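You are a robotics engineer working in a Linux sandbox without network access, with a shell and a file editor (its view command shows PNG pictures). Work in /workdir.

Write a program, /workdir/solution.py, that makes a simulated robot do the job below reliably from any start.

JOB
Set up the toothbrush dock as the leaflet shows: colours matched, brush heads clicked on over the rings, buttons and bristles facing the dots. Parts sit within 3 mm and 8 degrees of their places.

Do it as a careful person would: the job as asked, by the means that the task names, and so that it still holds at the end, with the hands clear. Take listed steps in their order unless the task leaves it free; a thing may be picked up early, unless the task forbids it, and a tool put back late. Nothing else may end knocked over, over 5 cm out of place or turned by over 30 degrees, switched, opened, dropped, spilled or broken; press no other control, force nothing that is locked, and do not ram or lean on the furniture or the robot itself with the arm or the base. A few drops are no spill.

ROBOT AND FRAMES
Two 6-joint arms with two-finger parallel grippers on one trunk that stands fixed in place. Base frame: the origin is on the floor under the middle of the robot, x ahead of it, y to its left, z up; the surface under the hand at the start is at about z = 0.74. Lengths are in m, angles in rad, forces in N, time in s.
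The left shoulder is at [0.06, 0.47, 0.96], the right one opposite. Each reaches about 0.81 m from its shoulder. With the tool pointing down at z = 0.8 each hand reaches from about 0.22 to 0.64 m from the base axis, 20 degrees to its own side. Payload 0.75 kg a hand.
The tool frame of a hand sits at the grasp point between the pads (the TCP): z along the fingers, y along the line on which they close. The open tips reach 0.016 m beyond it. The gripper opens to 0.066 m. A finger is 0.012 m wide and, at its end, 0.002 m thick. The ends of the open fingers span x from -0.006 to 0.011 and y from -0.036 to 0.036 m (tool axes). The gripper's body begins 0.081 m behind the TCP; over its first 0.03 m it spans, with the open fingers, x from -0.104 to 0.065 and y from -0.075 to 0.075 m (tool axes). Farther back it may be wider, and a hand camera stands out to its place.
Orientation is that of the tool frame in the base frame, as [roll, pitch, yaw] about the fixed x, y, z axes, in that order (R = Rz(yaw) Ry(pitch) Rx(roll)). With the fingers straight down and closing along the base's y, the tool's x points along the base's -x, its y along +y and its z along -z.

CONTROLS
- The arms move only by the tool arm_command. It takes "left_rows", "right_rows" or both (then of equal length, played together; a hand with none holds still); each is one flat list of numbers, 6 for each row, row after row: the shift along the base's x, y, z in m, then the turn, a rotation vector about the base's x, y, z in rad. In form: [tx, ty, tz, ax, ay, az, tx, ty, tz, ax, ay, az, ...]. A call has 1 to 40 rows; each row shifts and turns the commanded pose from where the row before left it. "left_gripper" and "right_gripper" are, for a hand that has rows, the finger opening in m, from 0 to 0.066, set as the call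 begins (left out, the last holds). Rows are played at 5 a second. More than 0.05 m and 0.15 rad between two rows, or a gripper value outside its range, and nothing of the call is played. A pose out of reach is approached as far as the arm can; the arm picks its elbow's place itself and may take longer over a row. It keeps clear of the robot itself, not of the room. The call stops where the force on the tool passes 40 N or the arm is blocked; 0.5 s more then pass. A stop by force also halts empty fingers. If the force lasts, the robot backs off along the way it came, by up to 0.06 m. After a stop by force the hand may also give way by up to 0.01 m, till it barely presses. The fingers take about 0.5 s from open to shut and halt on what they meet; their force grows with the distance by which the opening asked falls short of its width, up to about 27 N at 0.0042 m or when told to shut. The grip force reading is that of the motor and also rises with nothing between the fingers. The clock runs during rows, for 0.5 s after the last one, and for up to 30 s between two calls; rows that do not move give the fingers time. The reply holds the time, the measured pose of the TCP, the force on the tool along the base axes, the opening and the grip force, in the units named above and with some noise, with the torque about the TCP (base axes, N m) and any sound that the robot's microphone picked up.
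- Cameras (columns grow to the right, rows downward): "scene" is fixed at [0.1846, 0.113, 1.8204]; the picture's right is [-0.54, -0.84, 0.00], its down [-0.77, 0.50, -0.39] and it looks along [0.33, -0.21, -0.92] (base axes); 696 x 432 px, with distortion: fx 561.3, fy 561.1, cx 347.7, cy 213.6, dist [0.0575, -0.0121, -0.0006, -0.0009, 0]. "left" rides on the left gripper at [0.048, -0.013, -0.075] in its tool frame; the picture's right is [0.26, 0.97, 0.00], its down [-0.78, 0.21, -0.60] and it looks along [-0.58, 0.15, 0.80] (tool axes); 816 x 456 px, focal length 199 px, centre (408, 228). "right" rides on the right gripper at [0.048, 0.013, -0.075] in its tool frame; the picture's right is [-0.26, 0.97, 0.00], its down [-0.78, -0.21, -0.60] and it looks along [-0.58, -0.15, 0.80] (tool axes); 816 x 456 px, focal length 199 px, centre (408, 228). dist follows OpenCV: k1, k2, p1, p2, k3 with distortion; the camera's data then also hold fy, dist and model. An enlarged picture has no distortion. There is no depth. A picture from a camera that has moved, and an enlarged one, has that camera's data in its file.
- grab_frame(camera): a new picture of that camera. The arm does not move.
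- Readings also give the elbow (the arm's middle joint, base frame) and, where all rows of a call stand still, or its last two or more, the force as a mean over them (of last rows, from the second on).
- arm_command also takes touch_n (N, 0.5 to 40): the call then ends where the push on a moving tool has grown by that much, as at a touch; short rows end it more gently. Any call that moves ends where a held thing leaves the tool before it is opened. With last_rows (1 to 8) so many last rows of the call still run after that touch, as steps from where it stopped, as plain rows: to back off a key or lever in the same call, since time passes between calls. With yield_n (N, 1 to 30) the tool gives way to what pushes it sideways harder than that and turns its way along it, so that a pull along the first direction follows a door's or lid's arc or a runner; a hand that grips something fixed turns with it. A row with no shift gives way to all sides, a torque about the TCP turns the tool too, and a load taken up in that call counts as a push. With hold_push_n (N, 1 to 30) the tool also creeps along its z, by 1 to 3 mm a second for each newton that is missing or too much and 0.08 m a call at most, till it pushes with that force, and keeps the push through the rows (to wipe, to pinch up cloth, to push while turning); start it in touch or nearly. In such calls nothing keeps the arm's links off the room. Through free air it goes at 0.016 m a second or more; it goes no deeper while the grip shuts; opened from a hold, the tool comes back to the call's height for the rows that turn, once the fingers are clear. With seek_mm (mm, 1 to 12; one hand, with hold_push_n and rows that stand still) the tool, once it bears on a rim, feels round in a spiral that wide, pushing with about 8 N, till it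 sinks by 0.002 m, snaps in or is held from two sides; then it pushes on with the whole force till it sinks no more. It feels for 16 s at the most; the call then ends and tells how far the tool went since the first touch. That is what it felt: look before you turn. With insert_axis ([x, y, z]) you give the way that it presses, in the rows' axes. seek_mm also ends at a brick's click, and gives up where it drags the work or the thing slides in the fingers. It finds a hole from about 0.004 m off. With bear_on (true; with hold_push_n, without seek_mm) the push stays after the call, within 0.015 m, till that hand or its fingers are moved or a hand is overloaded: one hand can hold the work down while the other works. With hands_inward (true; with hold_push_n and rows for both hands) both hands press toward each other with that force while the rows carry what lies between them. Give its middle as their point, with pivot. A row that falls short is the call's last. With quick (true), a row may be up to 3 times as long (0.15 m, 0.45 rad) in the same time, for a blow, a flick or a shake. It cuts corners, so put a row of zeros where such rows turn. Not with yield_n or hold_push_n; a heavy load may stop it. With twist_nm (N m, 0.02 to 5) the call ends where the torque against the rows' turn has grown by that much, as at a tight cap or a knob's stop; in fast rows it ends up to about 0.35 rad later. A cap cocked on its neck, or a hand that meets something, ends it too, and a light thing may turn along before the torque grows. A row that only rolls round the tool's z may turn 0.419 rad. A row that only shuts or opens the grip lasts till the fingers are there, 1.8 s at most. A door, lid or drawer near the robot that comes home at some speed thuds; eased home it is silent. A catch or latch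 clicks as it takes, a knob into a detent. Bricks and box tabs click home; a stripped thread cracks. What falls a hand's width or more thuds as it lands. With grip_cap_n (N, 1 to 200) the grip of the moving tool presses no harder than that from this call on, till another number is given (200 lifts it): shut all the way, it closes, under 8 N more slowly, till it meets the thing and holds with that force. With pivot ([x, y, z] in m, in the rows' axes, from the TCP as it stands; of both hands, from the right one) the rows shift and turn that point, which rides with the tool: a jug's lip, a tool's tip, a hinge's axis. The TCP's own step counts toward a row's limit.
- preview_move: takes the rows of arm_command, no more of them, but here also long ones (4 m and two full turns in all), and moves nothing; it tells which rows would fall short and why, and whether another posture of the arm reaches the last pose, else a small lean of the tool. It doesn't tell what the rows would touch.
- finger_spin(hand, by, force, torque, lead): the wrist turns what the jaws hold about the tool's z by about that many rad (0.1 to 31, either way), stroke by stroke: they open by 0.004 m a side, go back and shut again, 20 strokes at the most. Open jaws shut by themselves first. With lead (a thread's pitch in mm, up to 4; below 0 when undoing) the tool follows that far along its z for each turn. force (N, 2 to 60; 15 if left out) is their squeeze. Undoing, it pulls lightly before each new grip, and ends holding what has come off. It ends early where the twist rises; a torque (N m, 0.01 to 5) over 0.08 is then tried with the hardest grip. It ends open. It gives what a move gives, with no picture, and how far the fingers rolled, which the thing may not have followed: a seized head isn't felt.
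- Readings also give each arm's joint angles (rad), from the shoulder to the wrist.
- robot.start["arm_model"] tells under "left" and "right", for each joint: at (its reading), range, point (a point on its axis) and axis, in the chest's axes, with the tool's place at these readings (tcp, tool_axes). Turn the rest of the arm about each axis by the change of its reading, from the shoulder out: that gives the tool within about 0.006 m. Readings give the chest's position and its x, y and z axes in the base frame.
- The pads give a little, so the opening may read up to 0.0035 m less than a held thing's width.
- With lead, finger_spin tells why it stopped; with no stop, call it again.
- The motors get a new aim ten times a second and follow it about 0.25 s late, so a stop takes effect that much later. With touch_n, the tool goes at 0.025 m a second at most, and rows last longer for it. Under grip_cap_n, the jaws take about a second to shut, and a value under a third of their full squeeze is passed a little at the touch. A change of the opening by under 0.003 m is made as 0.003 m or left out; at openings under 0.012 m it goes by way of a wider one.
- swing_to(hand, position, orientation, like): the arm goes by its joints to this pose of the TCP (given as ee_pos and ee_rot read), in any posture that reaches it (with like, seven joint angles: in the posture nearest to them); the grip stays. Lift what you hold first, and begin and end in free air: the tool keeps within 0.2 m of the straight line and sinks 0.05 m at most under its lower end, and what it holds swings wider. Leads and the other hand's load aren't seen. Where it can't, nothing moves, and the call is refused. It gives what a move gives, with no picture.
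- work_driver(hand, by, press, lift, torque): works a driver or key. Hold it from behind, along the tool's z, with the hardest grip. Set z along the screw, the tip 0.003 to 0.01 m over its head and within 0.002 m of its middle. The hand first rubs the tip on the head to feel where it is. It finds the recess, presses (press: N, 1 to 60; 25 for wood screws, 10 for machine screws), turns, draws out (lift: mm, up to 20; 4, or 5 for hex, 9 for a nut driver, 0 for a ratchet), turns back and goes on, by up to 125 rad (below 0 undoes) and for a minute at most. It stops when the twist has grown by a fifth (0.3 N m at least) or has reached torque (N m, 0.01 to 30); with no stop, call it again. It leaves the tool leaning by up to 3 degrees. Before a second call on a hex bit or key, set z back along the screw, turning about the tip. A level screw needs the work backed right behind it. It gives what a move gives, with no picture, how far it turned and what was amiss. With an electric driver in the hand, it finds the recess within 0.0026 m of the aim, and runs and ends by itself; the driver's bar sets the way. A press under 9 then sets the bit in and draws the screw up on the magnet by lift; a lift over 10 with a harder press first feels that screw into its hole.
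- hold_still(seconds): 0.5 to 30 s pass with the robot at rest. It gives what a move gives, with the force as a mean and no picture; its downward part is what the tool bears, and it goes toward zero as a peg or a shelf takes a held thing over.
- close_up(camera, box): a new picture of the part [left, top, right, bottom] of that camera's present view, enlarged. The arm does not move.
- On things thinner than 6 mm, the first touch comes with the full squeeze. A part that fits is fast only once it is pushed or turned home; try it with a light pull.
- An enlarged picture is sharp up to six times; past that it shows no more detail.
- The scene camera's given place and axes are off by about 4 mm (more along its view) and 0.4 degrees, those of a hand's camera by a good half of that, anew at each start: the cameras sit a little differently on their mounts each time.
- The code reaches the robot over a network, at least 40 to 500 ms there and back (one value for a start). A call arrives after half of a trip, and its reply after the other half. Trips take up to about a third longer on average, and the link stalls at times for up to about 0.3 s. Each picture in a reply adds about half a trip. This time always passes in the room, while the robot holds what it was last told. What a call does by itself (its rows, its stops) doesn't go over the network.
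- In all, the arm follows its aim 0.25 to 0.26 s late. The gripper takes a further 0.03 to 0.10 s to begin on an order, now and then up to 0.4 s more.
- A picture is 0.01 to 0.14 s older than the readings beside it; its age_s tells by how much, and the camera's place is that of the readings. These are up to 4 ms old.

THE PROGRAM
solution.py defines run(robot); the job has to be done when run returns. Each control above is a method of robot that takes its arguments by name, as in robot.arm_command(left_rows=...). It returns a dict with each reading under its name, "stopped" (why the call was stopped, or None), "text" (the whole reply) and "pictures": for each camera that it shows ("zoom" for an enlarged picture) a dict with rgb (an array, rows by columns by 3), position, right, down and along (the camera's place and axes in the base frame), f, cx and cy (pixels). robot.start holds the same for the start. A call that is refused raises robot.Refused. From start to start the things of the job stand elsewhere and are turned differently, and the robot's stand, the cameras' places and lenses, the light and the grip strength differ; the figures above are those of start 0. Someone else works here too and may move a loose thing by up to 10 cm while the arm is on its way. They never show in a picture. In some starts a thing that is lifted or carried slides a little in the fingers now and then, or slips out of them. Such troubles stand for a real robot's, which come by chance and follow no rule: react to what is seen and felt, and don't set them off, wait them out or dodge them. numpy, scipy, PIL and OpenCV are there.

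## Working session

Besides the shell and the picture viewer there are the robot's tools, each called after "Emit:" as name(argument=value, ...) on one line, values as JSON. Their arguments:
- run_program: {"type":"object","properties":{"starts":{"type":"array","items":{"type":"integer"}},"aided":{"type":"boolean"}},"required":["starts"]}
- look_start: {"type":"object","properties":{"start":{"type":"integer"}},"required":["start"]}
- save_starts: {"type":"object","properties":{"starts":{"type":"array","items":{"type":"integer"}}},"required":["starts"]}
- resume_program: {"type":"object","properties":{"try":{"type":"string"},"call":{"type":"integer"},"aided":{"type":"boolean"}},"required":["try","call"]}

Start 0 reads:
time_s: 0.0
left_ee_pos: [0.3534, 0.0149, 0.958]
left_ee_rot: [3.129, -0.009, 3.14]
left_wrist_force: [0.2, -0.9, 0.5]
left_wrist_torque: [0.01, -0.01, -0.02]
left_grip_width: 0.066
left_gripper_force: 0.1
left_joint angles: [0.998, 0.731, 0.0, 0.791, 0.0, 1.634, 0.995]
left_elbow: [0.193, 0.2641, 1.1429]
right_ee_pos: [0.3587, -0.31, 1.0471]
right_ee_rot: [-3.138, -0.01, -3.142]
right_wrist_force: [-0.8, -0.2, 0.6]
right_wrist_torque: [-0.01, 0.0, -0.02]
right_grip_width: 0.066
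right_gripper_force: 0.1
right_joint angles: [0.49, -0.059, 0.0, 1.684, 0.002, 1.529, 0.489]
right_elbow: [0.097, -0.4499, 1.263]
chest position: [0.0, 0.0001, 0.9601]
chest axes: [[1.0, -0.0002, 0.0], [0.0002, 1.0, 0.0], [0.0, 0.0, 1.0]]
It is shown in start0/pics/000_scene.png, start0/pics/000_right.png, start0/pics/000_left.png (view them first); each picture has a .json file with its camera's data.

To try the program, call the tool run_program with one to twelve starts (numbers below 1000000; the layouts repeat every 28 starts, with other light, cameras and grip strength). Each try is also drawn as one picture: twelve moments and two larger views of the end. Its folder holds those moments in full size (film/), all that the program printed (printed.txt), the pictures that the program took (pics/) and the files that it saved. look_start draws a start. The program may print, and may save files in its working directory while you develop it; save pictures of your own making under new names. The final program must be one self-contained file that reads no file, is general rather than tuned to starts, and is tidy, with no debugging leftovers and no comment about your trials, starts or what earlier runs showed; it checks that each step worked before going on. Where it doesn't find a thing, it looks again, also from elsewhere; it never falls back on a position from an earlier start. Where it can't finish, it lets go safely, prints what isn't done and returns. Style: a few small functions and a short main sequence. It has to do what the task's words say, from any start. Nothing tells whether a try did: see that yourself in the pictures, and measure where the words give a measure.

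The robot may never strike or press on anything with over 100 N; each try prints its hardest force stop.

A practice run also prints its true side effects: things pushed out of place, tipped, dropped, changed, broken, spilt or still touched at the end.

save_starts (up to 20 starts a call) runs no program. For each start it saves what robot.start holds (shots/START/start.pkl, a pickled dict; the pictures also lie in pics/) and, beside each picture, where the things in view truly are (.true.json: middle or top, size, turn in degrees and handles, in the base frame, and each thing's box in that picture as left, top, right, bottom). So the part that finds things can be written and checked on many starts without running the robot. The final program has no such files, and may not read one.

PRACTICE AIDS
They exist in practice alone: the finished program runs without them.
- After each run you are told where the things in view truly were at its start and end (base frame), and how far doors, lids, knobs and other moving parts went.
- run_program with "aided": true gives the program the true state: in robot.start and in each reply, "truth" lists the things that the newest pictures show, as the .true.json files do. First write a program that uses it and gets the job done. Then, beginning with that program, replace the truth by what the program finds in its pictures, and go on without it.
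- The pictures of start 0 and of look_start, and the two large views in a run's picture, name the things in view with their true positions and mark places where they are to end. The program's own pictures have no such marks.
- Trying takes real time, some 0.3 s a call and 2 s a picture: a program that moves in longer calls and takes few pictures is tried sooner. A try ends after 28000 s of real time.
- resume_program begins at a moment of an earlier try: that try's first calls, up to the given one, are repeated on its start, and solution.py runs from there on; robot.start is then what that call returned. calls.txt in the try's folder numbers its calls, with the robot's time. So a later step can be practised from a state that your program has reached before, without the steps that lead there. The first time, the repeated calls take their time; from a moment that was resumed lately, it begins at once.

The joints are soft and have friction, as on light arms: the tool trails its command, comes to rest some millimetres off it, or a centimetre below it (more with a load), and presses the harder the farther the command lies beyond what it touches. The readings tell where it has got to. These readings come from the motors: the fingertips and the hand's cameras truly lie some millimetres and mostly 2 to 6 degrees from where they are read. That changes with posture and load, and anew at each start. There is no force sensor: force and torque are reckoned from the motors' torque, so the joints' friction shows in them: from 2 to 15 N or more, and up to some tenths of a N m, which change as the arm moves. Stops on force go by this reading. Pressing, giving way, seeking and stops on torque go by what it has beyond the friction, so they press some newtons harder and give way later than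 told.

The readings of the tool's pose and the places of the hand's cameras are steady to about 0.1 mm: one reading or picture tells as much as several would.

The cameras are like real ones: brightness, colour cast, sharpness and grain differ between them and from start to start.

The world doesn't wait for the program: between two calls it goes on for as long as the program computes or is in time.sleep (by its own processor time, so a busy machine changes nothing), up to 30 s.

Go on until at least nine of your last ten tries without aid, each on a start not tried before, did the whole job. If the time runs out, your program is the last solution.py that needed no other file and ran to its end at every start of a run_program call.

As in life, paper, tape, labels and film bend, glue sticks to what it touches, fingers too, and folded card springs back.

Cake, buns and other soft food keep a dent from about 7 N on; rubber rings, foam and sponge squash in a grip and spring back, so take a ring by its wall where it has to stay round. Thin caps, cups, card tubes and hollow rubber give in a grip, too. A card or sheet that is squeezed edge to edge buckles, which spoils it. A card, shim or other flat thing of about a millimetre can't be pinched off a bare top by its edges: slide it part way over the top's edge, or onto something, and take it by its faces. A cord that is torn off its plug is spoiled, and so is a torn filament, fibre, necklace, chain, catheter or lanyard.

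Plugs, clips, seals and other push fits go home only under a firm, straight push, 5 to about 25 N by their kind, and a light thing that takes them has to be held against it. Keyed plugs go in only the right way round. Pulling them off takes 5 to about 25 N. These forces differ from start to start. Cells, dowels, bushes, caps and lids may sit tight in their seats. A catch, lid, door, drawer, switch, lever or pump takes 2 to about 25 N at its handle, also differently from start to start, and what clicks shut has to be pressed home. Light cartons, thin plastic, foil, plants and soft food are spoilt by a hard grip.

```bash
cd /workdir; ls -la . start0 start0/pics; cat start0/pics/*.json; nproc; free -g; python3 -c "import cv2, scipy, numpy; print(cv2.__version__, scipy.__version__, numpy.__version__)"
```

```text
.:
total 16
drwxr-xr-x  4 agent agent 4096 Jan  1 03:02 .
drwxr-xr-x 22 root  root  4096 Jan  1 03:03 ..
drwxr-xr-x  2 agent agent 4096 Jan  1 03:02 pics
drwxr-xr-x  3 agent agent 4096 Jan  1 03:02 start0

start0:
total 12
drwxr-xr-x 3 agent agent 4096 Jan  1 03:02 .
drwxr-xr-x 4 agent agent 4096 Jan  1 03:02 ..
drwxr-xr-x 2 agent agent 4096 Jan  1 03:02 pics

start0/pics:
total 1436
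drwxr-xr-x 2 agent agent   4096 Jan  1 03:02 .
drwxr-xr-x 3 agent agent   4096 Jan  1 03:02 ..
-rw-r--r-- 1 agent agent    195 Jan  1  1970 000_left.json
-rw-r--r-- 1 agent agent 510619 Jan  1  1970 000_left.png
-rw-r--r-- 1 agent agent    201 Jan  1  1970 000_right.json
-rw-r--r-- 1 agent agent 474624 Jan  1  1970 000_right.png
-rw-r--r-- 1 agent agent    278 Jan  1  1970 000_scene.json
-rw-r--r-- 1 agent agent 462133 Jan  1  1970 000_scene.png
{"position": [0.306, 0.001, 1.0332], "right": [-0.2545, 0.967, 0.0133], "down": [0.7803, 0.1972, 0.5936], "along": [0.5713, 0.1614, -0.8047], "f": 199.3, "cx": 408.0, "cy": 228.0, "age_s": 0.101}{"position": [0.3118, -0.2965, 1.1227], "right": [0.2552, 0.9669, -0.0059], "down": [0.7816, -0.2027, 0.5899], "along": [0.5692, -0.1551, -0.8075], "f": 199.3, "cx": 408.0, "cy": 228.0, "age_s": 0.079}{"position": [0.1846, 0.113, 1.8204], "right": [-0.5398, -0.8418, 0.0], "down": [-0.7734, 0.4959, -0.3949], "along": [0.3325, -0.2132, -0.9187], "f": 561.3, "cx": 347.7, "cy": 213.6, "fy": 561.1, "dist": [0.0575, -0.0121, -0.0006, -0.0009, 0], "model": "radial", "age_s": 0.095}2
               total        used        free      shared  buff/cache   available
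Mem:               3           0           3           0           0           3
Swap:              0           0           0
4.12.0 1.16.1 2.3.5
```

View /workdir/start0/pics/000_scene.png

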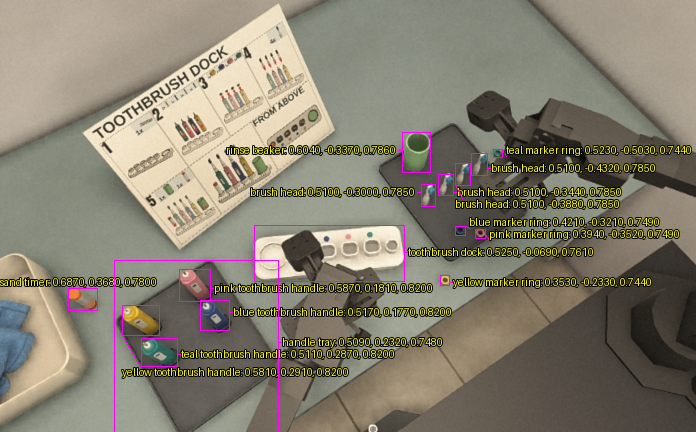

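View /workdir/start0/pics/000_right.png

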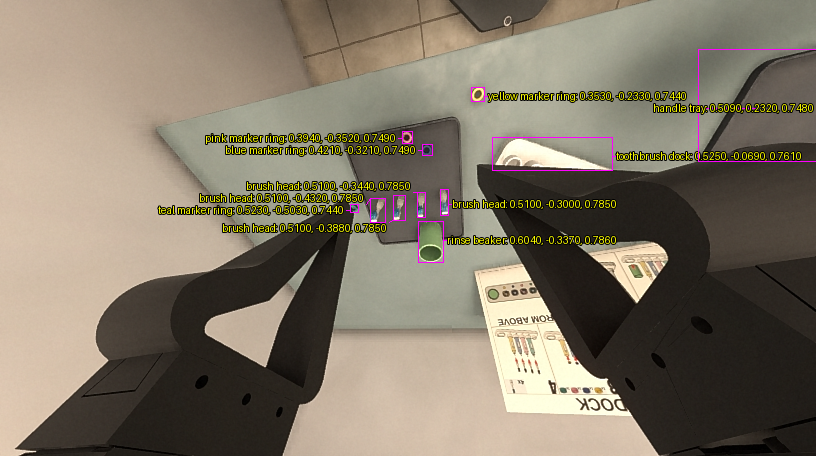

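View /workdir/start0/pics/000_left.png

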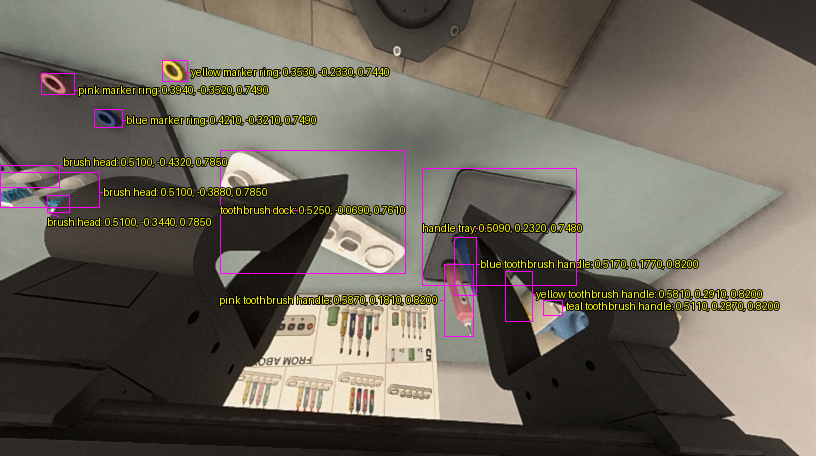

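Emit:
save_starts(starts=[0,1,2,3,4,5,6,7,8,9,10,11,12,13])

```text
shots/0: start.pkl, pics/000_scene.true.json, pics/000_right.true.json, pics/000_left.true.json
shots/1: start.pkl, pics/000_scene.true.json, pics/000_right.true.json, pics/000_left.true.json
shots/2: start.pkl, pics/000_scene.true.json, pics/000_right.true.json, pics/000_left.true.json
shots/3: start.pkl, pics/000_scene.true.json, pics/000_right.true.json, pics/000_left.true.json
shots/4: start.pkl, pics/000_scene.true.json, pics/000_right.true.json, pics/000_left.true.json
shots/5: start.pkl, pics/000_scene.true.json, pics/000_right.true.json, pics/000_left.true.json
shots/6: start.pkl, pics/000_scene.true.json, pics/000_right.true.json, pics/000_left.true.json
shots/7: start.pkl, pics/000_scene.true.json, pics/000_right.true.json, pics/000_left.true.json
shots/8: start.pkl, pics/000_scene.true.json, pics/000_right.true.json, pics/000_left.true.json
shots/9: start.pkl, pics/000_scene.true.json, pics/000_right.true.json, pics/000_left.true.json
shots/10: start.pkl, pics/000_scene.true.json, pics/000_right.true.json, pics/000_left.true.json
shots/11: start.pkl, pics/000_scene.true.json, pics/000_right.true.json, pics/000_left.true.json
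shots/12: start.pkl, pics/000_scene.true.json, pics/000_right.true.json, pics/000_left.true.json
shots/13: start.pkl, pics/000_scene.true.json, pics/000_right.true.json, pics/000_left.true.json
```

Emit:
look_start(start=1)

```text
time_s: 0.0
left_ee_pos: [0.2818, 0.0698, 1.0762]
left_ee_rot: [3.13, -0.007, 3.14]
left_wrist_force: [-0.4, -0.2, -0.2]
left_wrist_torque: [-0.03, -0.01, 0.01]
left_grip_width: 0.0661
left_gripper_force: 0.2
left_joint angles: [1.065, 0.379, 0.0, 0.993, 0.0, 1.785, 1.063]
left_elbow: [0.141, 0.324, 1.217]
right_ee_pos: [0.3782, -0.3061, 1.0024]
right_ee_rot: [-3.137, -0.007, 3.142]
right_wrist_force: [0.6, 0.3, 0.0]
right_wrist_torque: [0.01, 0.03, -0.03]
right_grip_width: 0.0661
right_gripper_force: 0.1
right_joint angles: [0.476, 0.019, 0.0, 1.742, 0.0, 1.389, 0.475]
right_elbow: [0.1181, -0.4402, 1.2591]
chest position: [0.0001, 0.0002, 0.9599]
chest axes: [[1.0, -0.0002, 0.0], [0.0002, 1.0, 0.0], [0.0, 0.0, 1.0]]
pictures: runs/002_start1/pics/000_scene.png, runs/002_start1/pics/000_right.png, runs/002_start1/pics/000_left.png
```

```bash
cd /workdir; ls shots/0 shots/0/pics runs; cat shots/0/pics/000_scene.true.json; echo; python3 -c "
import pickle
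d=pickle.load(open('shots/0/start.pkl','rb'))
for k,v in d.items():
    if k=='pictures':
        for c,p in v.items(): print(c,{kk:(vv if kk!='rgb' else vv.shape) for kk,vv in p.items()})
    else: print(k,repr(v))
"
```

```text
runs:
002_start1

shots/0:
pics
start.pkl

shots/0/pics:
000_left.json
000_left.png
000_left.true.json
000_right.json
000_right.png
000_right.true.json
000_scene.json
000_scene.png
000_scene.true.json
{"time_s": 0.0, "things": [{"name": "toothbrush dock", "centre": [0.525, -0.069, 0.761], "size": [0.296, 0.088, 0.042], "yaw": 63.0, "tilt": 0, "foot_top_z": [0.74, 0.782], "box": [254, 225, 404, 281]}, {"name": "teal toothbrush handle", "centre": [0.511, 0.287, 0.82], "size": [0.026, 0.022, 0.149], "yaw": -87.0, "tilt": 0, "foot_top_z": [0.745, 0.894], "box": [141, 338, 177, 366]}, {"name": "teal marker ring", "centre": [0.523, -0.503, 0.744], "size": [0.018, 0.017, 0.008], "yaw": -129.0, "tilt": 0, "foot_top_z": [0.74, 0.748], "box": [493, 149, 502, 157]}, {"name": "pink toothbrush handle", "centre": [0.587, 0.181, 0.82], "size": [0.026, 0.022, 0.149], "yaw": -87.0, "tilt": 0, "foot_top_z": [0.745, 0.894], "box": [179, 269, 210, 301]}, {"name": "pink marker ring", "centre": [0.394, -0.352, 0.749], "size": [0.018, 0.017, 0.008], "yaw": 96.0, "tilt": 0, "foot_top_z": [0.745, 0.753], "box": [475, 229, 485, 238]}, {"name": "blue toothbrush handle", "centre": [0.517, 0.177, 0.82], "size": [0.026, 0.022, 0.149], "yaw": -87.0, "tilt": 0, "foot_top_z": [0.745, 0.894], "box": [200, 300, 229, 330]}, {"name": "blue marker ring", "centre": [0.421, -0.321, 0.749], "size": [0.018, 0.017, 0.008], "yaw": -9.0, "tilt": 0, "foot_top_z": [0.745, 0.753], "box": [455, 226, 465, 235]}, {"name": "yellow toothbrush handle", "centre": [0.581, 0.291, 0.82], "size": [0.026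, 0.022, 0.149], "yaw": -87.0, "tilt": 0, "foot_top_z": [0.745, 0.894], "box": [122, 305, 159, 335]}, {"name": "yellow marker ring", "centre": [0.353, -0.233, 0.744], "size": [0.018, 0.017, 0.008], "yaw": -122.0, "tilt": 0, "foot_top_z": [0.74, 0.748], "box": [440, 275, 449, 285]}, {"name": "rinse beaker", "centre": [0.604, -0.337, 0.786], "size": [0.05, 0.05, 0.082], "yaw": 3.0, "tilt": 0, "foot_top_z": [0.745, 0.827], "box": [402, 132, 430, 172]}, {"name": "sand timer", "centre": [0.687, 0.368, 0.78], "size": [0.02, 0.02, 0.08], "yaw": 67.0, "tilt": 0, "foot_top_z": [0.74, 0.82], "box": [68, 288, 97, 310]}, {"name": "brush head", "centre": [0.51, -0.3, 0.785], "size": [0.014, 0.018, 0.08], "yaw": -90.0, "tilt": 0, "foot_top_z": [0.745, 0.825], "box": [421, 184, 435, 206]}, {"name": "brush head", "centre": [0.51, -0.344, 0.785], "size": [0.014, 0.018, 0.08], "yaw": -90.0, "tilt": 0, "foot_top_z": [0.745, 0.825], "box": [438, 174, 453, 195]}, {"name": "brush head", "centre": [0.51, -0.388, 0.785], "size": [0.014, 0.018, 0.08], "yaw": -90.0, "tilt": 0, "foot_top_z": [0.745, 0.825], "box": [455, 163, 470, 185]}, {"name": "brush head", "centre": [0.51, -0.432, 0.785], "size": [0.014, 0.018, 0.08], "yaw": -90.0, "tilt": 0, "foot_top_z": [0.745, 0.825], "box": [471, 153, 487, 175]}, {"name": "handle tray", "centre": [0.509, 0.232, 0.748], "size": [0.21, 0.26, 0.017], "yaw": -87.0, "tilt": 0, "foot_top_z": [0.74, 0.757], "box": [114, 260, 278, 435]}]}
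stopped None
text 'time_s: 0.0\nleft_ee_pos: [0.3534, 0.0149, 0.958]\nleft_ee_rot: [3.129, -0.009, 3.14]\nleft_wrist_force: [0.2, -0.9, 0.5]\nleft_wrist_torque: [0.01, -0.01, -0.02]\nleft_grip_width: 0.066\nleft_gripper_force: 0.1\nleft_joint angles: [0.998, 0.731, 0.0, 0.791, 0.0, 1.634, 0.995]\nleft_elbow: [0.193, 0.2641, 1.1429]\nright_ee_pos: [0.3587, -0.31, 1.0471]\nright_ee_rot: [-3.138, -0.01, -3.142]\nright_wrist_force: [-0.8, -0.2, 0.6]\nright_wrist_torque: [-0.01, 0.0, -0.02]\nright_grip_width: 0.066\nright_gripper_force: 0.1\nright_joint angles: [0.49, -0.059, 0.0, 1.684, 0.002, 1.529, 0.489]\nright_elbow: [0.097, -0.4499, 1.263]\nchest position: [0.0, 0.0001, 0.9601]\nchest axes: [[1.0, -0.0002, 0.0], [0.0002, 1.0, 0.0], [0.0, 0.0, 1.0]]'
time_s 0.0
left_ee_pos [0.3534, 0.0149, 0.958]
left_ee_rot [3.129, -0.009, 3.14]
left_wrist_force [0.2, -0.9, 0.5]
left_wrist_torque [0.01, -0.01, -0.02]
left_grip_width 0.066
left_gripper_force 0.1
left_joint angles [0.998, 0.731, 0.0, 0.791, 0.0, 1.634, 0.995]
left_elbow [0.193, 0.2641, 1.1429]
right_ee_pos [0.3587, -0.31, 1.0471]
right_ee_rot [-3.138, -0.01, -3.142]
right_wrist_force [-0.8, -0.2, 0.6]
right_wrist_torque [-0.01, 0.0, -0.02]
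right_grip_width 0.066
right_gripper_force 0.1
right_joint angles [0.49, -0.059, 0.0, 1.684, 0.002, 1.529, 0.489]
right_elbow [0.097, -0.4499, 1.263]
chest position [0.0, 0.0001, 0.9601]
chest axes [[1.0, -0.0002, 0.0], [0.0002, 1.0, 0.0], [0.0, 0.0, 1.0]]
scene {'position': array([0.1846, 0.113 , 1.8204]), 'right': array([-0.5398, -0.8418,  0.    ]), 'down': array([-0.7734,  0.4959, -0.3949]), 'along': array([ 0.3325, -0.2132, -0.9187]), 'f': 561.3, 'cx': 347.7, 'cy': 213.6, 'fy': 561.1, 'dist': array([ 0.0575, -0.0121, -0.0006, -0.0009,  0.    ]), 'model': 'radial', 'age_s': 0.095, 'rgb': (432, 696, 3)}
right {'position': array([ 0.3118, -0.2965,  1.1227]), 'right': array([ 0.2552,  0.9669, -0.0059]), 'down': array([ 0.7816, -0.2027,  0.5899]), 'along': array([ 0.5692, -0.1551, -0.8075]), 'f': 199.3, 'cx': 408.0, 'cy': 228.0, 'age_s': 0.079, 'rgb': (456, 816, 3)}
left {'position': array([3.0600e-01, 1.0000e-03, 1.0332e+00]), 'right': array([-0.2545,  0.967 ,  0.0133]), 'down': array([0.7803, 0.1972, 0.5936]), 'along': array([ 0.5713,  0.1614, -0.8047]), 'f': 199.3, 'cx': 408.0, 'cy': 228.0, 'age_s': 0.101, 'rgb': (456, 816, 3)}
arm_model {'left': {'at': [0.99763, 0.73199, 0.0, 0.79116, 0.0007, 1.63363, 0.99519], 'range': [[-3.05433, 3.05433], [-1.81514, 1.22173], [0.0, 0.0], [0.03491, 3.10669], [-3.05433, 3.05433], [-1.8326, 2.19911], [-3.05433, 3.05433]], 'point': [[0.06, 0.47, -0.0481], [0.06, 0.47, 0.0], [0.06, 0.47, 0.0], [0.1927, 0.2643, 0.1834], [0.3011, 0.0965, 0.1929], [0.3552, 0.0125, 0.1977], [0.3543, 0.0138, 0.0929]], 'axis': [[0.0, 0.0, -1.0], [0.8402, 0.5422, 0.0], [0.0, 0.0, 0.0], [0.8402, 0.5422, 0.0], [-0.5416, 0.8393, -0.0476], [0.8403, 0.5422, -0.0007], [0.0088, -0.0124, 0.9999]], 'slides': [False, False, False, False, False, False, False], 'tcp': [0.3535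, 0.015, -0.0021], 'tool_axes': [[-1.0, 0.0018, 0.008], [0.0019, 0.9999, 0.0124], [-0.008, 0.0124, -0.9999]]}, 'right': {'at': [0.49061, -0.05969, 0.0, 1.68424, 0.00262, 1.52838, 0.48939], 'range': [[-3.05433, 3.05433], [-1.81514, 1.22173], [0.0, 0.0], [0.03491, 3.10669], [-3.05433, 3.05433], [-1.8326, 2.19911], [-3.05433, 3.05433]], 'point': [[0.06, -0.47, -0.048], [0.06, -0.47, 0.0], [0.06, -0.47, 0.0], [0.0966, -0.4504, 0.303], [0.2728, -0.3563, 0.2923], [0.3609, -0.3093, 0.2869], [0.3597, -0.3096, 0.1822]], 'axis': [[0.0, 0.0, 1.0], [-0.4712, 0.882, 0.0], [0.0, 0.0, 0.0], [-0.4712, 0.882, 0.0], [0.8808, 0.4705, -0.0538], [-0.471, 0.8821, 0.0026], [-0.0112, -0.0031, -0.9999]], 'slides': [False, False, False, False, False, False, False], 'tcp': [0.3587, -0.3099, 0.0872], 'tool_axes': [[-0.9999, -0.0002, 0.0104], [-0.0003, 1.0, -0.0031], [-0.0104, -0.0031, -0.9999]]}}
```

Emit:
save_starts(starts=[14,15,16,17,18,19,20,21,22,23,24,25,26,27])

```text
shots/14: start.pkl, pics/000_scene.true.json, pics/000_right.true.json, pics/000_left.true.json
shots/15: start.pkl, pics/000_scene.true.json, pics/000_right.true.json, pics/000_left.true.json
shots/16: start.pkl, pics/000_scene.true.json, pics/000_right.true.json, pics/000_left.true.json
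shots/17: start.pkl, pics/000_scene.true.json, pics/000_right.true.json, pics/000_left.true.json
shots/18: start.pkl, pics/000_scene.true.json, pics/000_right.true.json, pics/000_left.true.json
shots/19: start.pkl, pics/000_scene.true.json, pics/000_right.true.json, pics/000_left.true.json
shots/20: start.pkl, pics/000_scene.true.json, pics/000_right.true.json, pics/000_left.true.json
shots/21: start.pkl, pics/000_scene.true.json, pics/000_right.true.json, pics/000_left.true.json
shots/22: start.pkl, pics/000_scene.true.json, pics/000_right.true.json, pics/000_left.true.json
shots/23: start.pkl, pics/000_scene.true.json, pics/000_right.true.json, pics/000_left.true.json
shots/24: start.pkl, pics/000_scene.true.json, pics/000_right.true.json, pics/000_left.true.json
shots/25: start.pkl, pics/000_scene.true.json, pics/000_right.true.json, pics/000_left.true.json
shots/26: start.pkl, pics/000_scene.true.json, pics/000_right.true.json, pics/000_left.true.json
shots/27: start.pkl, pics/000_scene.true.json, pics/000_right.true.json, pics/000_left.true.json
```

```bash
cd /workdir; cat > mont.py <<'E'
import sys,cv2,numpy as np
def mont(files,out,cols=3,scale=1.0,labels=None):
    ims=[cv2.imread(f) if isinstance(f,str) else f for f in files]
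    ims=[cv2.resize(i,None,fx=scale,fy=scale,interpolation=cv2.INTER_AREA if scale<1 else cv2.INTER_CUBIC) for i in ims]
    h=max(i.shape[0] for i in ims);w=max(i.shape[1] for i in ims)
    rows=(len(ims)+cols-1)//cols
    M=np.zeros((rows*h,cols*w,3),np.uint8)
    for k,i in enumerate(ims):
        r,c=divmod(k,cols);M[r*h:r*h+i.shape[0],c*w:c*w+i.shape[1]]=i
        l=labels[k] if labels else (files[k][-28:] if isinstance(files[k],str) else str(k))
        cv2.putText(M,l,(c*w+4,r*h+14),0,0.45,(0,255,255),1)
    cv2.imwrite(out,M)
if __name__=='__main__':
    mont(sys.argv[4:],sys.argv[1],int(sys.argv[2]),float(sys.argv[3]))
E
mkdir -p v
python3 mont.py v/a.png 3 1 shots/{0..8}/pics/000_scene.png
python3 mont.py v/b.png 3 1 shots/{9..17}/pics/000_scene.png
python3 mont.py v/c.png 3 1 shots/{18..27}/pics/000_scene.png
python3 - <<'E'
import json,pickle
for s in range(28):
    t=json.load(open(f'shots/{s}/pics/000_scene.true.json'))['things']
    d=pickle.load(open(f'shots/{s}/start.pkl','rb'))
    print('==',s,d['left_ee_pos'],d['right_ee_pos'],d['scene']['position'] if 'scene' in d else d['pictures']['scene']['position'])
    if s<6:
      for x in t: print('   ',x['name'],x['centre'],x['size'],x['yaw'],x['tilt'])
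print(d.keys())
E
```

```text
== 0 [0.3534, 0.0149, 0.958] [0.3587, -0.31, 1.0471] [0.1846 0.113  1.8204]
    toothbrush dock [0.525, -0.069, 0.761] [0.296, 0.088, 0.042] 63.0 0
    teal toothbrush handle [0.511, 0.287, 0.82] [0.026, 0.022, 0.149] -87.0 0
    teal marker ring [0.523, -0.503, 0.744] [0.018, 0.017, 0.008] -129.0 0
    pink toothbrush handle [0.587, 0.181, 0.82] [0.026, 0.022, 0.149] -87.0 0
    pink marker ring [0.394, -0.352, 0.749] [0.018, 0.017, 0.008] 96.0 0
    blue toothbrush handle [0.517, 0.177, 0.82] [0.026, 0.022, 0.149] -87.0 0
    blue marker ring [0.421, -0.321, 0.749] [0.018, 0.017, 0.008] -9.0 0
    yellow toothbrush handle [0.581, 0.291, 0.82] [0.026, 0.022, 0.149] -87.0 0
    yellow marker ring [0.353, -0.233, 0.744] [0.018, 0.017, 0.008] -122.0 0
    rinse beaker [0.604, -0.337, 0.786] [0.05, 0.05, 0.082] 3.0 0
    sand timer [0.687, 0.368, 0.78] [0.02, 0.02, 0.08] 67.0 0
    brush head [0.51, -0.3, 0.785] [0.014, 0.018, 0.08] -90.0 0
    brush head [0.51, -0.344, 0.785] [0.014, 0.018, 0.08] -90.0 0
    brush head [0.51, -0.388, 0.785] [0.014, 0.018, 0.08] -90.0 0
    brush head [0.51, -0.432, 0.785] [0.014, 0.018, 0.08] -90.0 0
    handle tray [0.509, 0.232, 0.748] [0.21, 0.26, 0.017] -87.0 0
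== 1 [0.2818, 0.0698, 1.0762] [0.3782, -0.3061, 1.0024] [0.2368 0.0685 1.757 ]
    toothbrush dock [0.475, -0.089, 0.761] [0.296, 0.088, 0.042] -1.0 0
    teal toothbrush handle [0.503, 0.267, 0.82] [0.026, 0.022, 0.149] -94.0 0
    teal marker ring [0.353, -0.318, 0.744] [0.018, 0.017, 0.008] -164.0 0
    pink toothbrush handle [0.566, 0.153, 0.82] [0.026, 0.022, 0.149] -94.0 0
    pink marker ring [0.561, -0.358, 0.749] [0.018, 0.017, 0.008] -68.0 0
    blue toothbrush handle [0.496, 0.158, 0.82] [0.026, 0.022, 0.149] -94.0 0
    blue marker ring [0.525, -0.227, 0.744] [0.018, 0.017, 0.008] -141.0 0
    yellow toothbrush handle [0.573, 0.263, 0.82] [0.026, 0.022, 0.149] -94.0 0
    yellow marker ring [0.349, -0.425, 0.744] [0.018, 0.017, 0.008] -149.0 0
    rinse beaker [0.638, -0.224, 0.781] [0.05, 0.05, 0.082] 120.0 0
    sand timer [0.43, 0.295, 0.785] [0.02, 0.02, 0.08] 29.0 0
    brush head [0.518, -0.299, 0.785] [0.014, 0.018, 0.08] -90.0 0
    brush head [0.518, -0.343, 0.785] [0.014, 0.018, 0.08] -90.0 0
    brush head [0.518, -0.387, 0.785] [0.014, 0.018, 0.08] -90.0 0
    brush head [0.518, -0.431, 0.785] [0.014, 0.018, 0.08] -90.0 0
    brush head tray [0.515, -0.365, 0.749] [0.21, 0.26, 0.019] -90.0 0
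== 2 [0.3492, 0.0603, 0.9985] [0.3186, -0.2716, 1.0876] [0.2767 0.0832 1.792 ]
    toothbrush dock [0.492, -0.039, 0.761] [0.296, 0.088, 0.042] -26.0 0
    teal toothbrush handle [0.474, 0.287, 0.82] [0.026, 0.022, 0.149] -81.0 0
    teal marker ring [0.341, -0.5, 0.744] [0.018, 0.017, 0.008] 22.0 0
    pink toothbrush handle [0.559, 0.189, 0.82] [0.026, 0.022, 0.149] -81.0 0
    pink marker ring [0.473, -0.452, 0.749] [0.018, 0.017, 0.008] -179.0 0
    blue toothbrush handle [0.49, 0.178, 0.82] [0.026, 0.022, 0.149] -81.0 0
    blue marker ring [0.414, -0.222, 0.744] [0.018, 0.017, 0.008] 24.0 0
    yellow toothbrush handle [0.543, 0.297, 0.82] [0.026, 0.022, 0.149] -81.0 0
    yellow marker ring [0.431, -0.507, 0.744] [0.018, 0.017, 0.008] 56.0 0
    rinse beaker [0.698, -0.272, 0.781] [0.05, 0.05, 0.082] -99.0 0
    sand timer [0.364, 0.204, 0.785] [0.02, 0.02, 0.08] -96.0 0
    brush head [0.518, -0.299, 0.785] [0.014, 0.018, 0.08] -90.0 0
    brush head [0.518, -0.343, 0.785] [0.014, 0.018, 0.08] -90.0 0
    brush head [0.518, -0.387, 0.785] [0.014, 0.018, 0.08] -90.0 0
    brush head [0.518, -0.431, 0.785] [0.014, 0.018, 0.08] -90.0 0
    handle tray [0.477, 0.232, 0.748] [0.21, 0.26, 0.017] -81.0 0
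== 3 [0.3536, 0.0008, 0.9565] [0.4389, -0.3469, 1.0138] [ 0.1294 -0.059   1.8683]
    toothbrush dock [0.447, -0.095, 0.761] [0.296, 0.088, 0.042] -7.0 0
    teal toothbrush handle [0.427, 0.335, 0.82] [0.026, 0.022, 0.149] -87.0 0
    teal marker ring [0.639, -0.491, 0.744] [0.018, 0.017, 0.008] -81.0 0
    pink toothbrush handle [0.504, 0.229, 0.82] [0.026, 0.022, 0.149] -87.0 0
    pink marker ring [0.295, -0.422, 0.744] [0.018, 0.017, 0.008] -124.0 0
    blue toothbrush handle [0.434, 0.225, 0.82] [0.026, 0.022, 0.149] -87.0 0
    blue marker ring [0.327, -0.266, 0.744] [0.018, 0.017, 0.008] -148.0 0
    yellow toothbrush handle [0.497, 0.339, 0.82] [0.026, 0.022, 0.149] -87.0 0
    yellow marker ring [0.43, -0.451, 0.749] [0.018, 0.017, 0.008] 12.0 0
    rinse beaker [0.549, -0.305, 0.786] [0.05, 0.05, 0.082] 98.0 0
    sand timer [0.318, 0.121, 0.78] [0.02, 0.02, 0.08] -66.0 0
    brush head [0.468, -0.299, 0.785] [0.014, 0.018, 0.08] -90.0 0
    brush head [0.468, -0.343, 0.785] [0.014, 0.018, 0.08] -90.0 0
    brush head [0.468, -0.387, 0.785] [0.014, 0.018, 0.08] -90.0 0
    brush head [0.468, -0.431, 0.785] [0.014, 0.018, 0.08] -90.0 0
    brush head tray [0.465, -0.365, 0.749] [0.21, 0.26, 0.019] -90.0 0
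== 4 [0.3538, 0.0048, 0.9842] [0.3804, -0.2745, 1.0361] [ 0.1104 -0.196   2.1556]
    toothbrush dock [0.448, -0.036, 0.761] [0.296, 0.088, 0.042] -157.0 0
    teal toothbrush handle [0.434, 0.287, 0.82] [0.026, 0.022, 0.149] -87.0 0
    teal marker ring [0.517, -0.412, 0.749] [0.018, 0.017, 0.008] 159.0 0
    pink toothbrush handle [0.51, 0.181, 0.82] [0.026, 0.022, 0.149] -87.0 0
    pink marker ring [0.292, -0.53, 0.744] [0.018, 0.017, 0.008] -61.0 0
    blue toothbrush handle [0.44, 0.177, 0.82] [0.026, 0.022, 0.149] -87.0 0
    blue marker ring [0.401, -0.267, 0.744] [0.018, 0.017, 0.008] 20.0 0
    yellow toothbrush handle [0.504, 0.291, 0.82] [0.026, 0.022, 0.149] -87.0 0
    yellow marker ring [0.309, -0.275, 0.744] [0.018, 0.017, 0.008] -45.0 0
    rinse beaker [0.632, -0.319, 0.781] [0.05, 0.05, 0.082] 64.0 0
    sand timer [0.333, 0.168, 0.785] [0.02, 0.02, 0.08] 36.0 0
    brush head [0.468, -0.349, 0.785] [0.014, 0.018, 0.08] -90.0 0
    brush head [0.468, -0.393, 0.785] [0.014, 0.018, 0.08] -90.0 0
    brush head [0.468, -0.437, 0.785] [0.014, 0.018, 0.08] -90.0 0
    brush head [0.468, -0.481, 0.785] [0.014, 0.018, 0.08] -90.0 0
    brush head tray [0.465, -0.415, 0.749] [0.21, 0.26, 0.019] -90.0 0
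== 5 [0.351, 0.0462, 0.9873] [0.3937, -0.2906, 0.9908] [0.0944 0.1053 1.7885]
    toothbrush dock [0.424, -0.039, 0.761] [0.296, 0.088, 0.042] 177.0 0
    teal toothbrush handle [0.409, 0.28, 0.82] [0.026, 0.022, 0.149] -64.0 0
    teal marker ring [0.449, -0.501, 0.744] [0.018, 0.017, 0.008] -87.0 0
    pink toothbrush handle [0.52, 0.211, 0.82] [0.026, 0.022, 0.149] -64.0 0
    pink marker ring [0.395, -0.499, 0.744] [0.018, 0.017, 0.008] 50.0 0
    blue toothbrush handle [0.457, 0.181, 0.82] [0.026, 0.022, 0.149] -64.0 0
    blue marker ring [0.322, -0.159, 0.744] [0.018, 0.017, 0.008] 1.0 0
    yellow toothbrush handle [0.472, 0.31, 0.82] [0.026, 0.022, 0.149] -64.0 0
    yellow marker ring [0.614, -0.478, 0.744] [0.018, 0.017, 0.008] 14.0 0
    rinse beaker [0.636, -0.402, 0.781] [0.05, 0.05, 0.082] -2.0 0
    sand timer [0.345, 0.152, 0.785] [0.02, 0.02, 0.08] 172.0 0
    brush head [0.45, -0.293, 0.785] [0.014, 0.018, 0.08] -91.0 0
    brush head [0.449, -0.337, 0.785] [0.014, 0.018, 0.08] -91.0 0
    brush head [0.449, -0.381, 0.785] [0.014, 0.018, 0.08] -91.0 0
    brush head [0.448, -0.425, 0.785] [0.014, 0.018, 0.08] -91.0 0
    brush head tray [0.446, -0.359, 0.749] [0.21, 0.26, 0.019] -91.0 0
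== 6 [0.3526, 0.0229, 0.9576] [0.4017, -0.345, 1.0884] [-0.1443 -0.7615  1.1964]
== 7 [0.3424, 0.0914, 1.0158] [0.3284, -0.2592, 1.0672] [-0.1303 -0.0189  1.503 ]
== 8 [0.3525, 0.0343, 0.9919] [0.3832, -0.3013, 1.0089] [0.0975 0.2675 1.6301]
== 9 [0.3488, 0.0608, 0.9806] [0.3478, -0.2321, 1.0314] [ 0.2894 -0.3039  1.7757]
== 10 [0.2896, 0.0204, 1.0461] [0.3245, -0.2643, 1.0753] [0.2683 0.044  1.8496]
== 11 [0.3533, 0.0033, 0.9573] [0.4382, -0.3329, 1.0008] [ 0.1155 -0.0375  1.7553]
== 12 [0.3497, 0.0561, 0.9988] [0.4409, -0.3851, 0.9868] [0.1594 0.098  1.7538]
== 13 [0.3477, 0.0662, 1.0394] [0.4117, -0.2562, 1.0344] [ 0.0512 -0.5554  1.6122]
== 14 [0.3448, 0.0822, 1.0153] [0.3918, -0.3163, 1.0238] [0.098  0.0804 1.8106]
== 15 [0.3447, 0.08, 0.9889] [0.4649, -0.3329, 0.9956] [0.2206 0.1693 1.7669]
== 16 [0.3535, 0.0086, 0.9574] [0.3552, -0.2844, 1.0717] [0.249  0.0031 1.828 ]
== 17 [0.3518, 0.0367, 0.9844] [0.3745, -0.4034, 1.0756] [0.2231 0.0238 1.7962]
== 18 [0.3471, 0.0699, 1.0027] [0.2714, -0.7624, 1.0133] [ 0.2484 -0.2512  1.9333]
== 19 [0.3536, 0.0207, 1.0035] [0.3449, -0.284, 1.0335] [ 0.2067 -0.2746  1.8017]
== 20 [0.3517, 0.0334, 0.9573] [0.3502, -0.2729, 1.0655] [-0.2161  0.4257  1.2187]
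== 21 [0.3746, 0.1866, 0.9892] [0.3444, -0.0834, 1.0275] [-0.2398 -0.3222  1.3067]
== 22 [0.2863, 0.0495, 1.0851] [0.3592, -0.2143, 1.0021] [-0.0091 -0.5786  1.6099]
== 23 [0.3954, 0.6023, 0.9489] [0.306, -0.3512, 1.0526] [-0.16   -0.6599  1.9394]
== 24 [0.3513, 0.0456, 0.9937] [0.383, -0.4468, 1.0289] [0.2012 0.0409 1.8062]
== 25 [0.3409, 0.0967, 1.0424] [0.3635, -0.261, 1.0072] [-0.0366  0.6148  1.2703]
== 26 [0.2805, 0.0749, 1.0596] [0.349, -0.231, 1.0308] [ 0.2542 -0.3705  1.7855]
== 27 [0.3507, 0.0462, 0.986] [0.4211, -0.2985, 1.0097] [-0.1661 -0.7099  1.2013]
dict_keys(['stopped', 'text', 'time_s', 'left_ee_pos', 'left_ee_rot', 'left_wrist_force', 'left_wrist_torque', 'left_grip_width', 'left_gripper_force', 'left_joint angles', 'left_elbow', 'right_ee_pos', 'right_ee_rot', 'right_wrist_force', 'right_wrist_torque', 'right_grip_width', 'right_gripper_force', 'right_joint angles', 'right_elbow', 'chest position', 'chest axes', 'pictures', 'arm_model'])
```

View /workdir/v/a.png

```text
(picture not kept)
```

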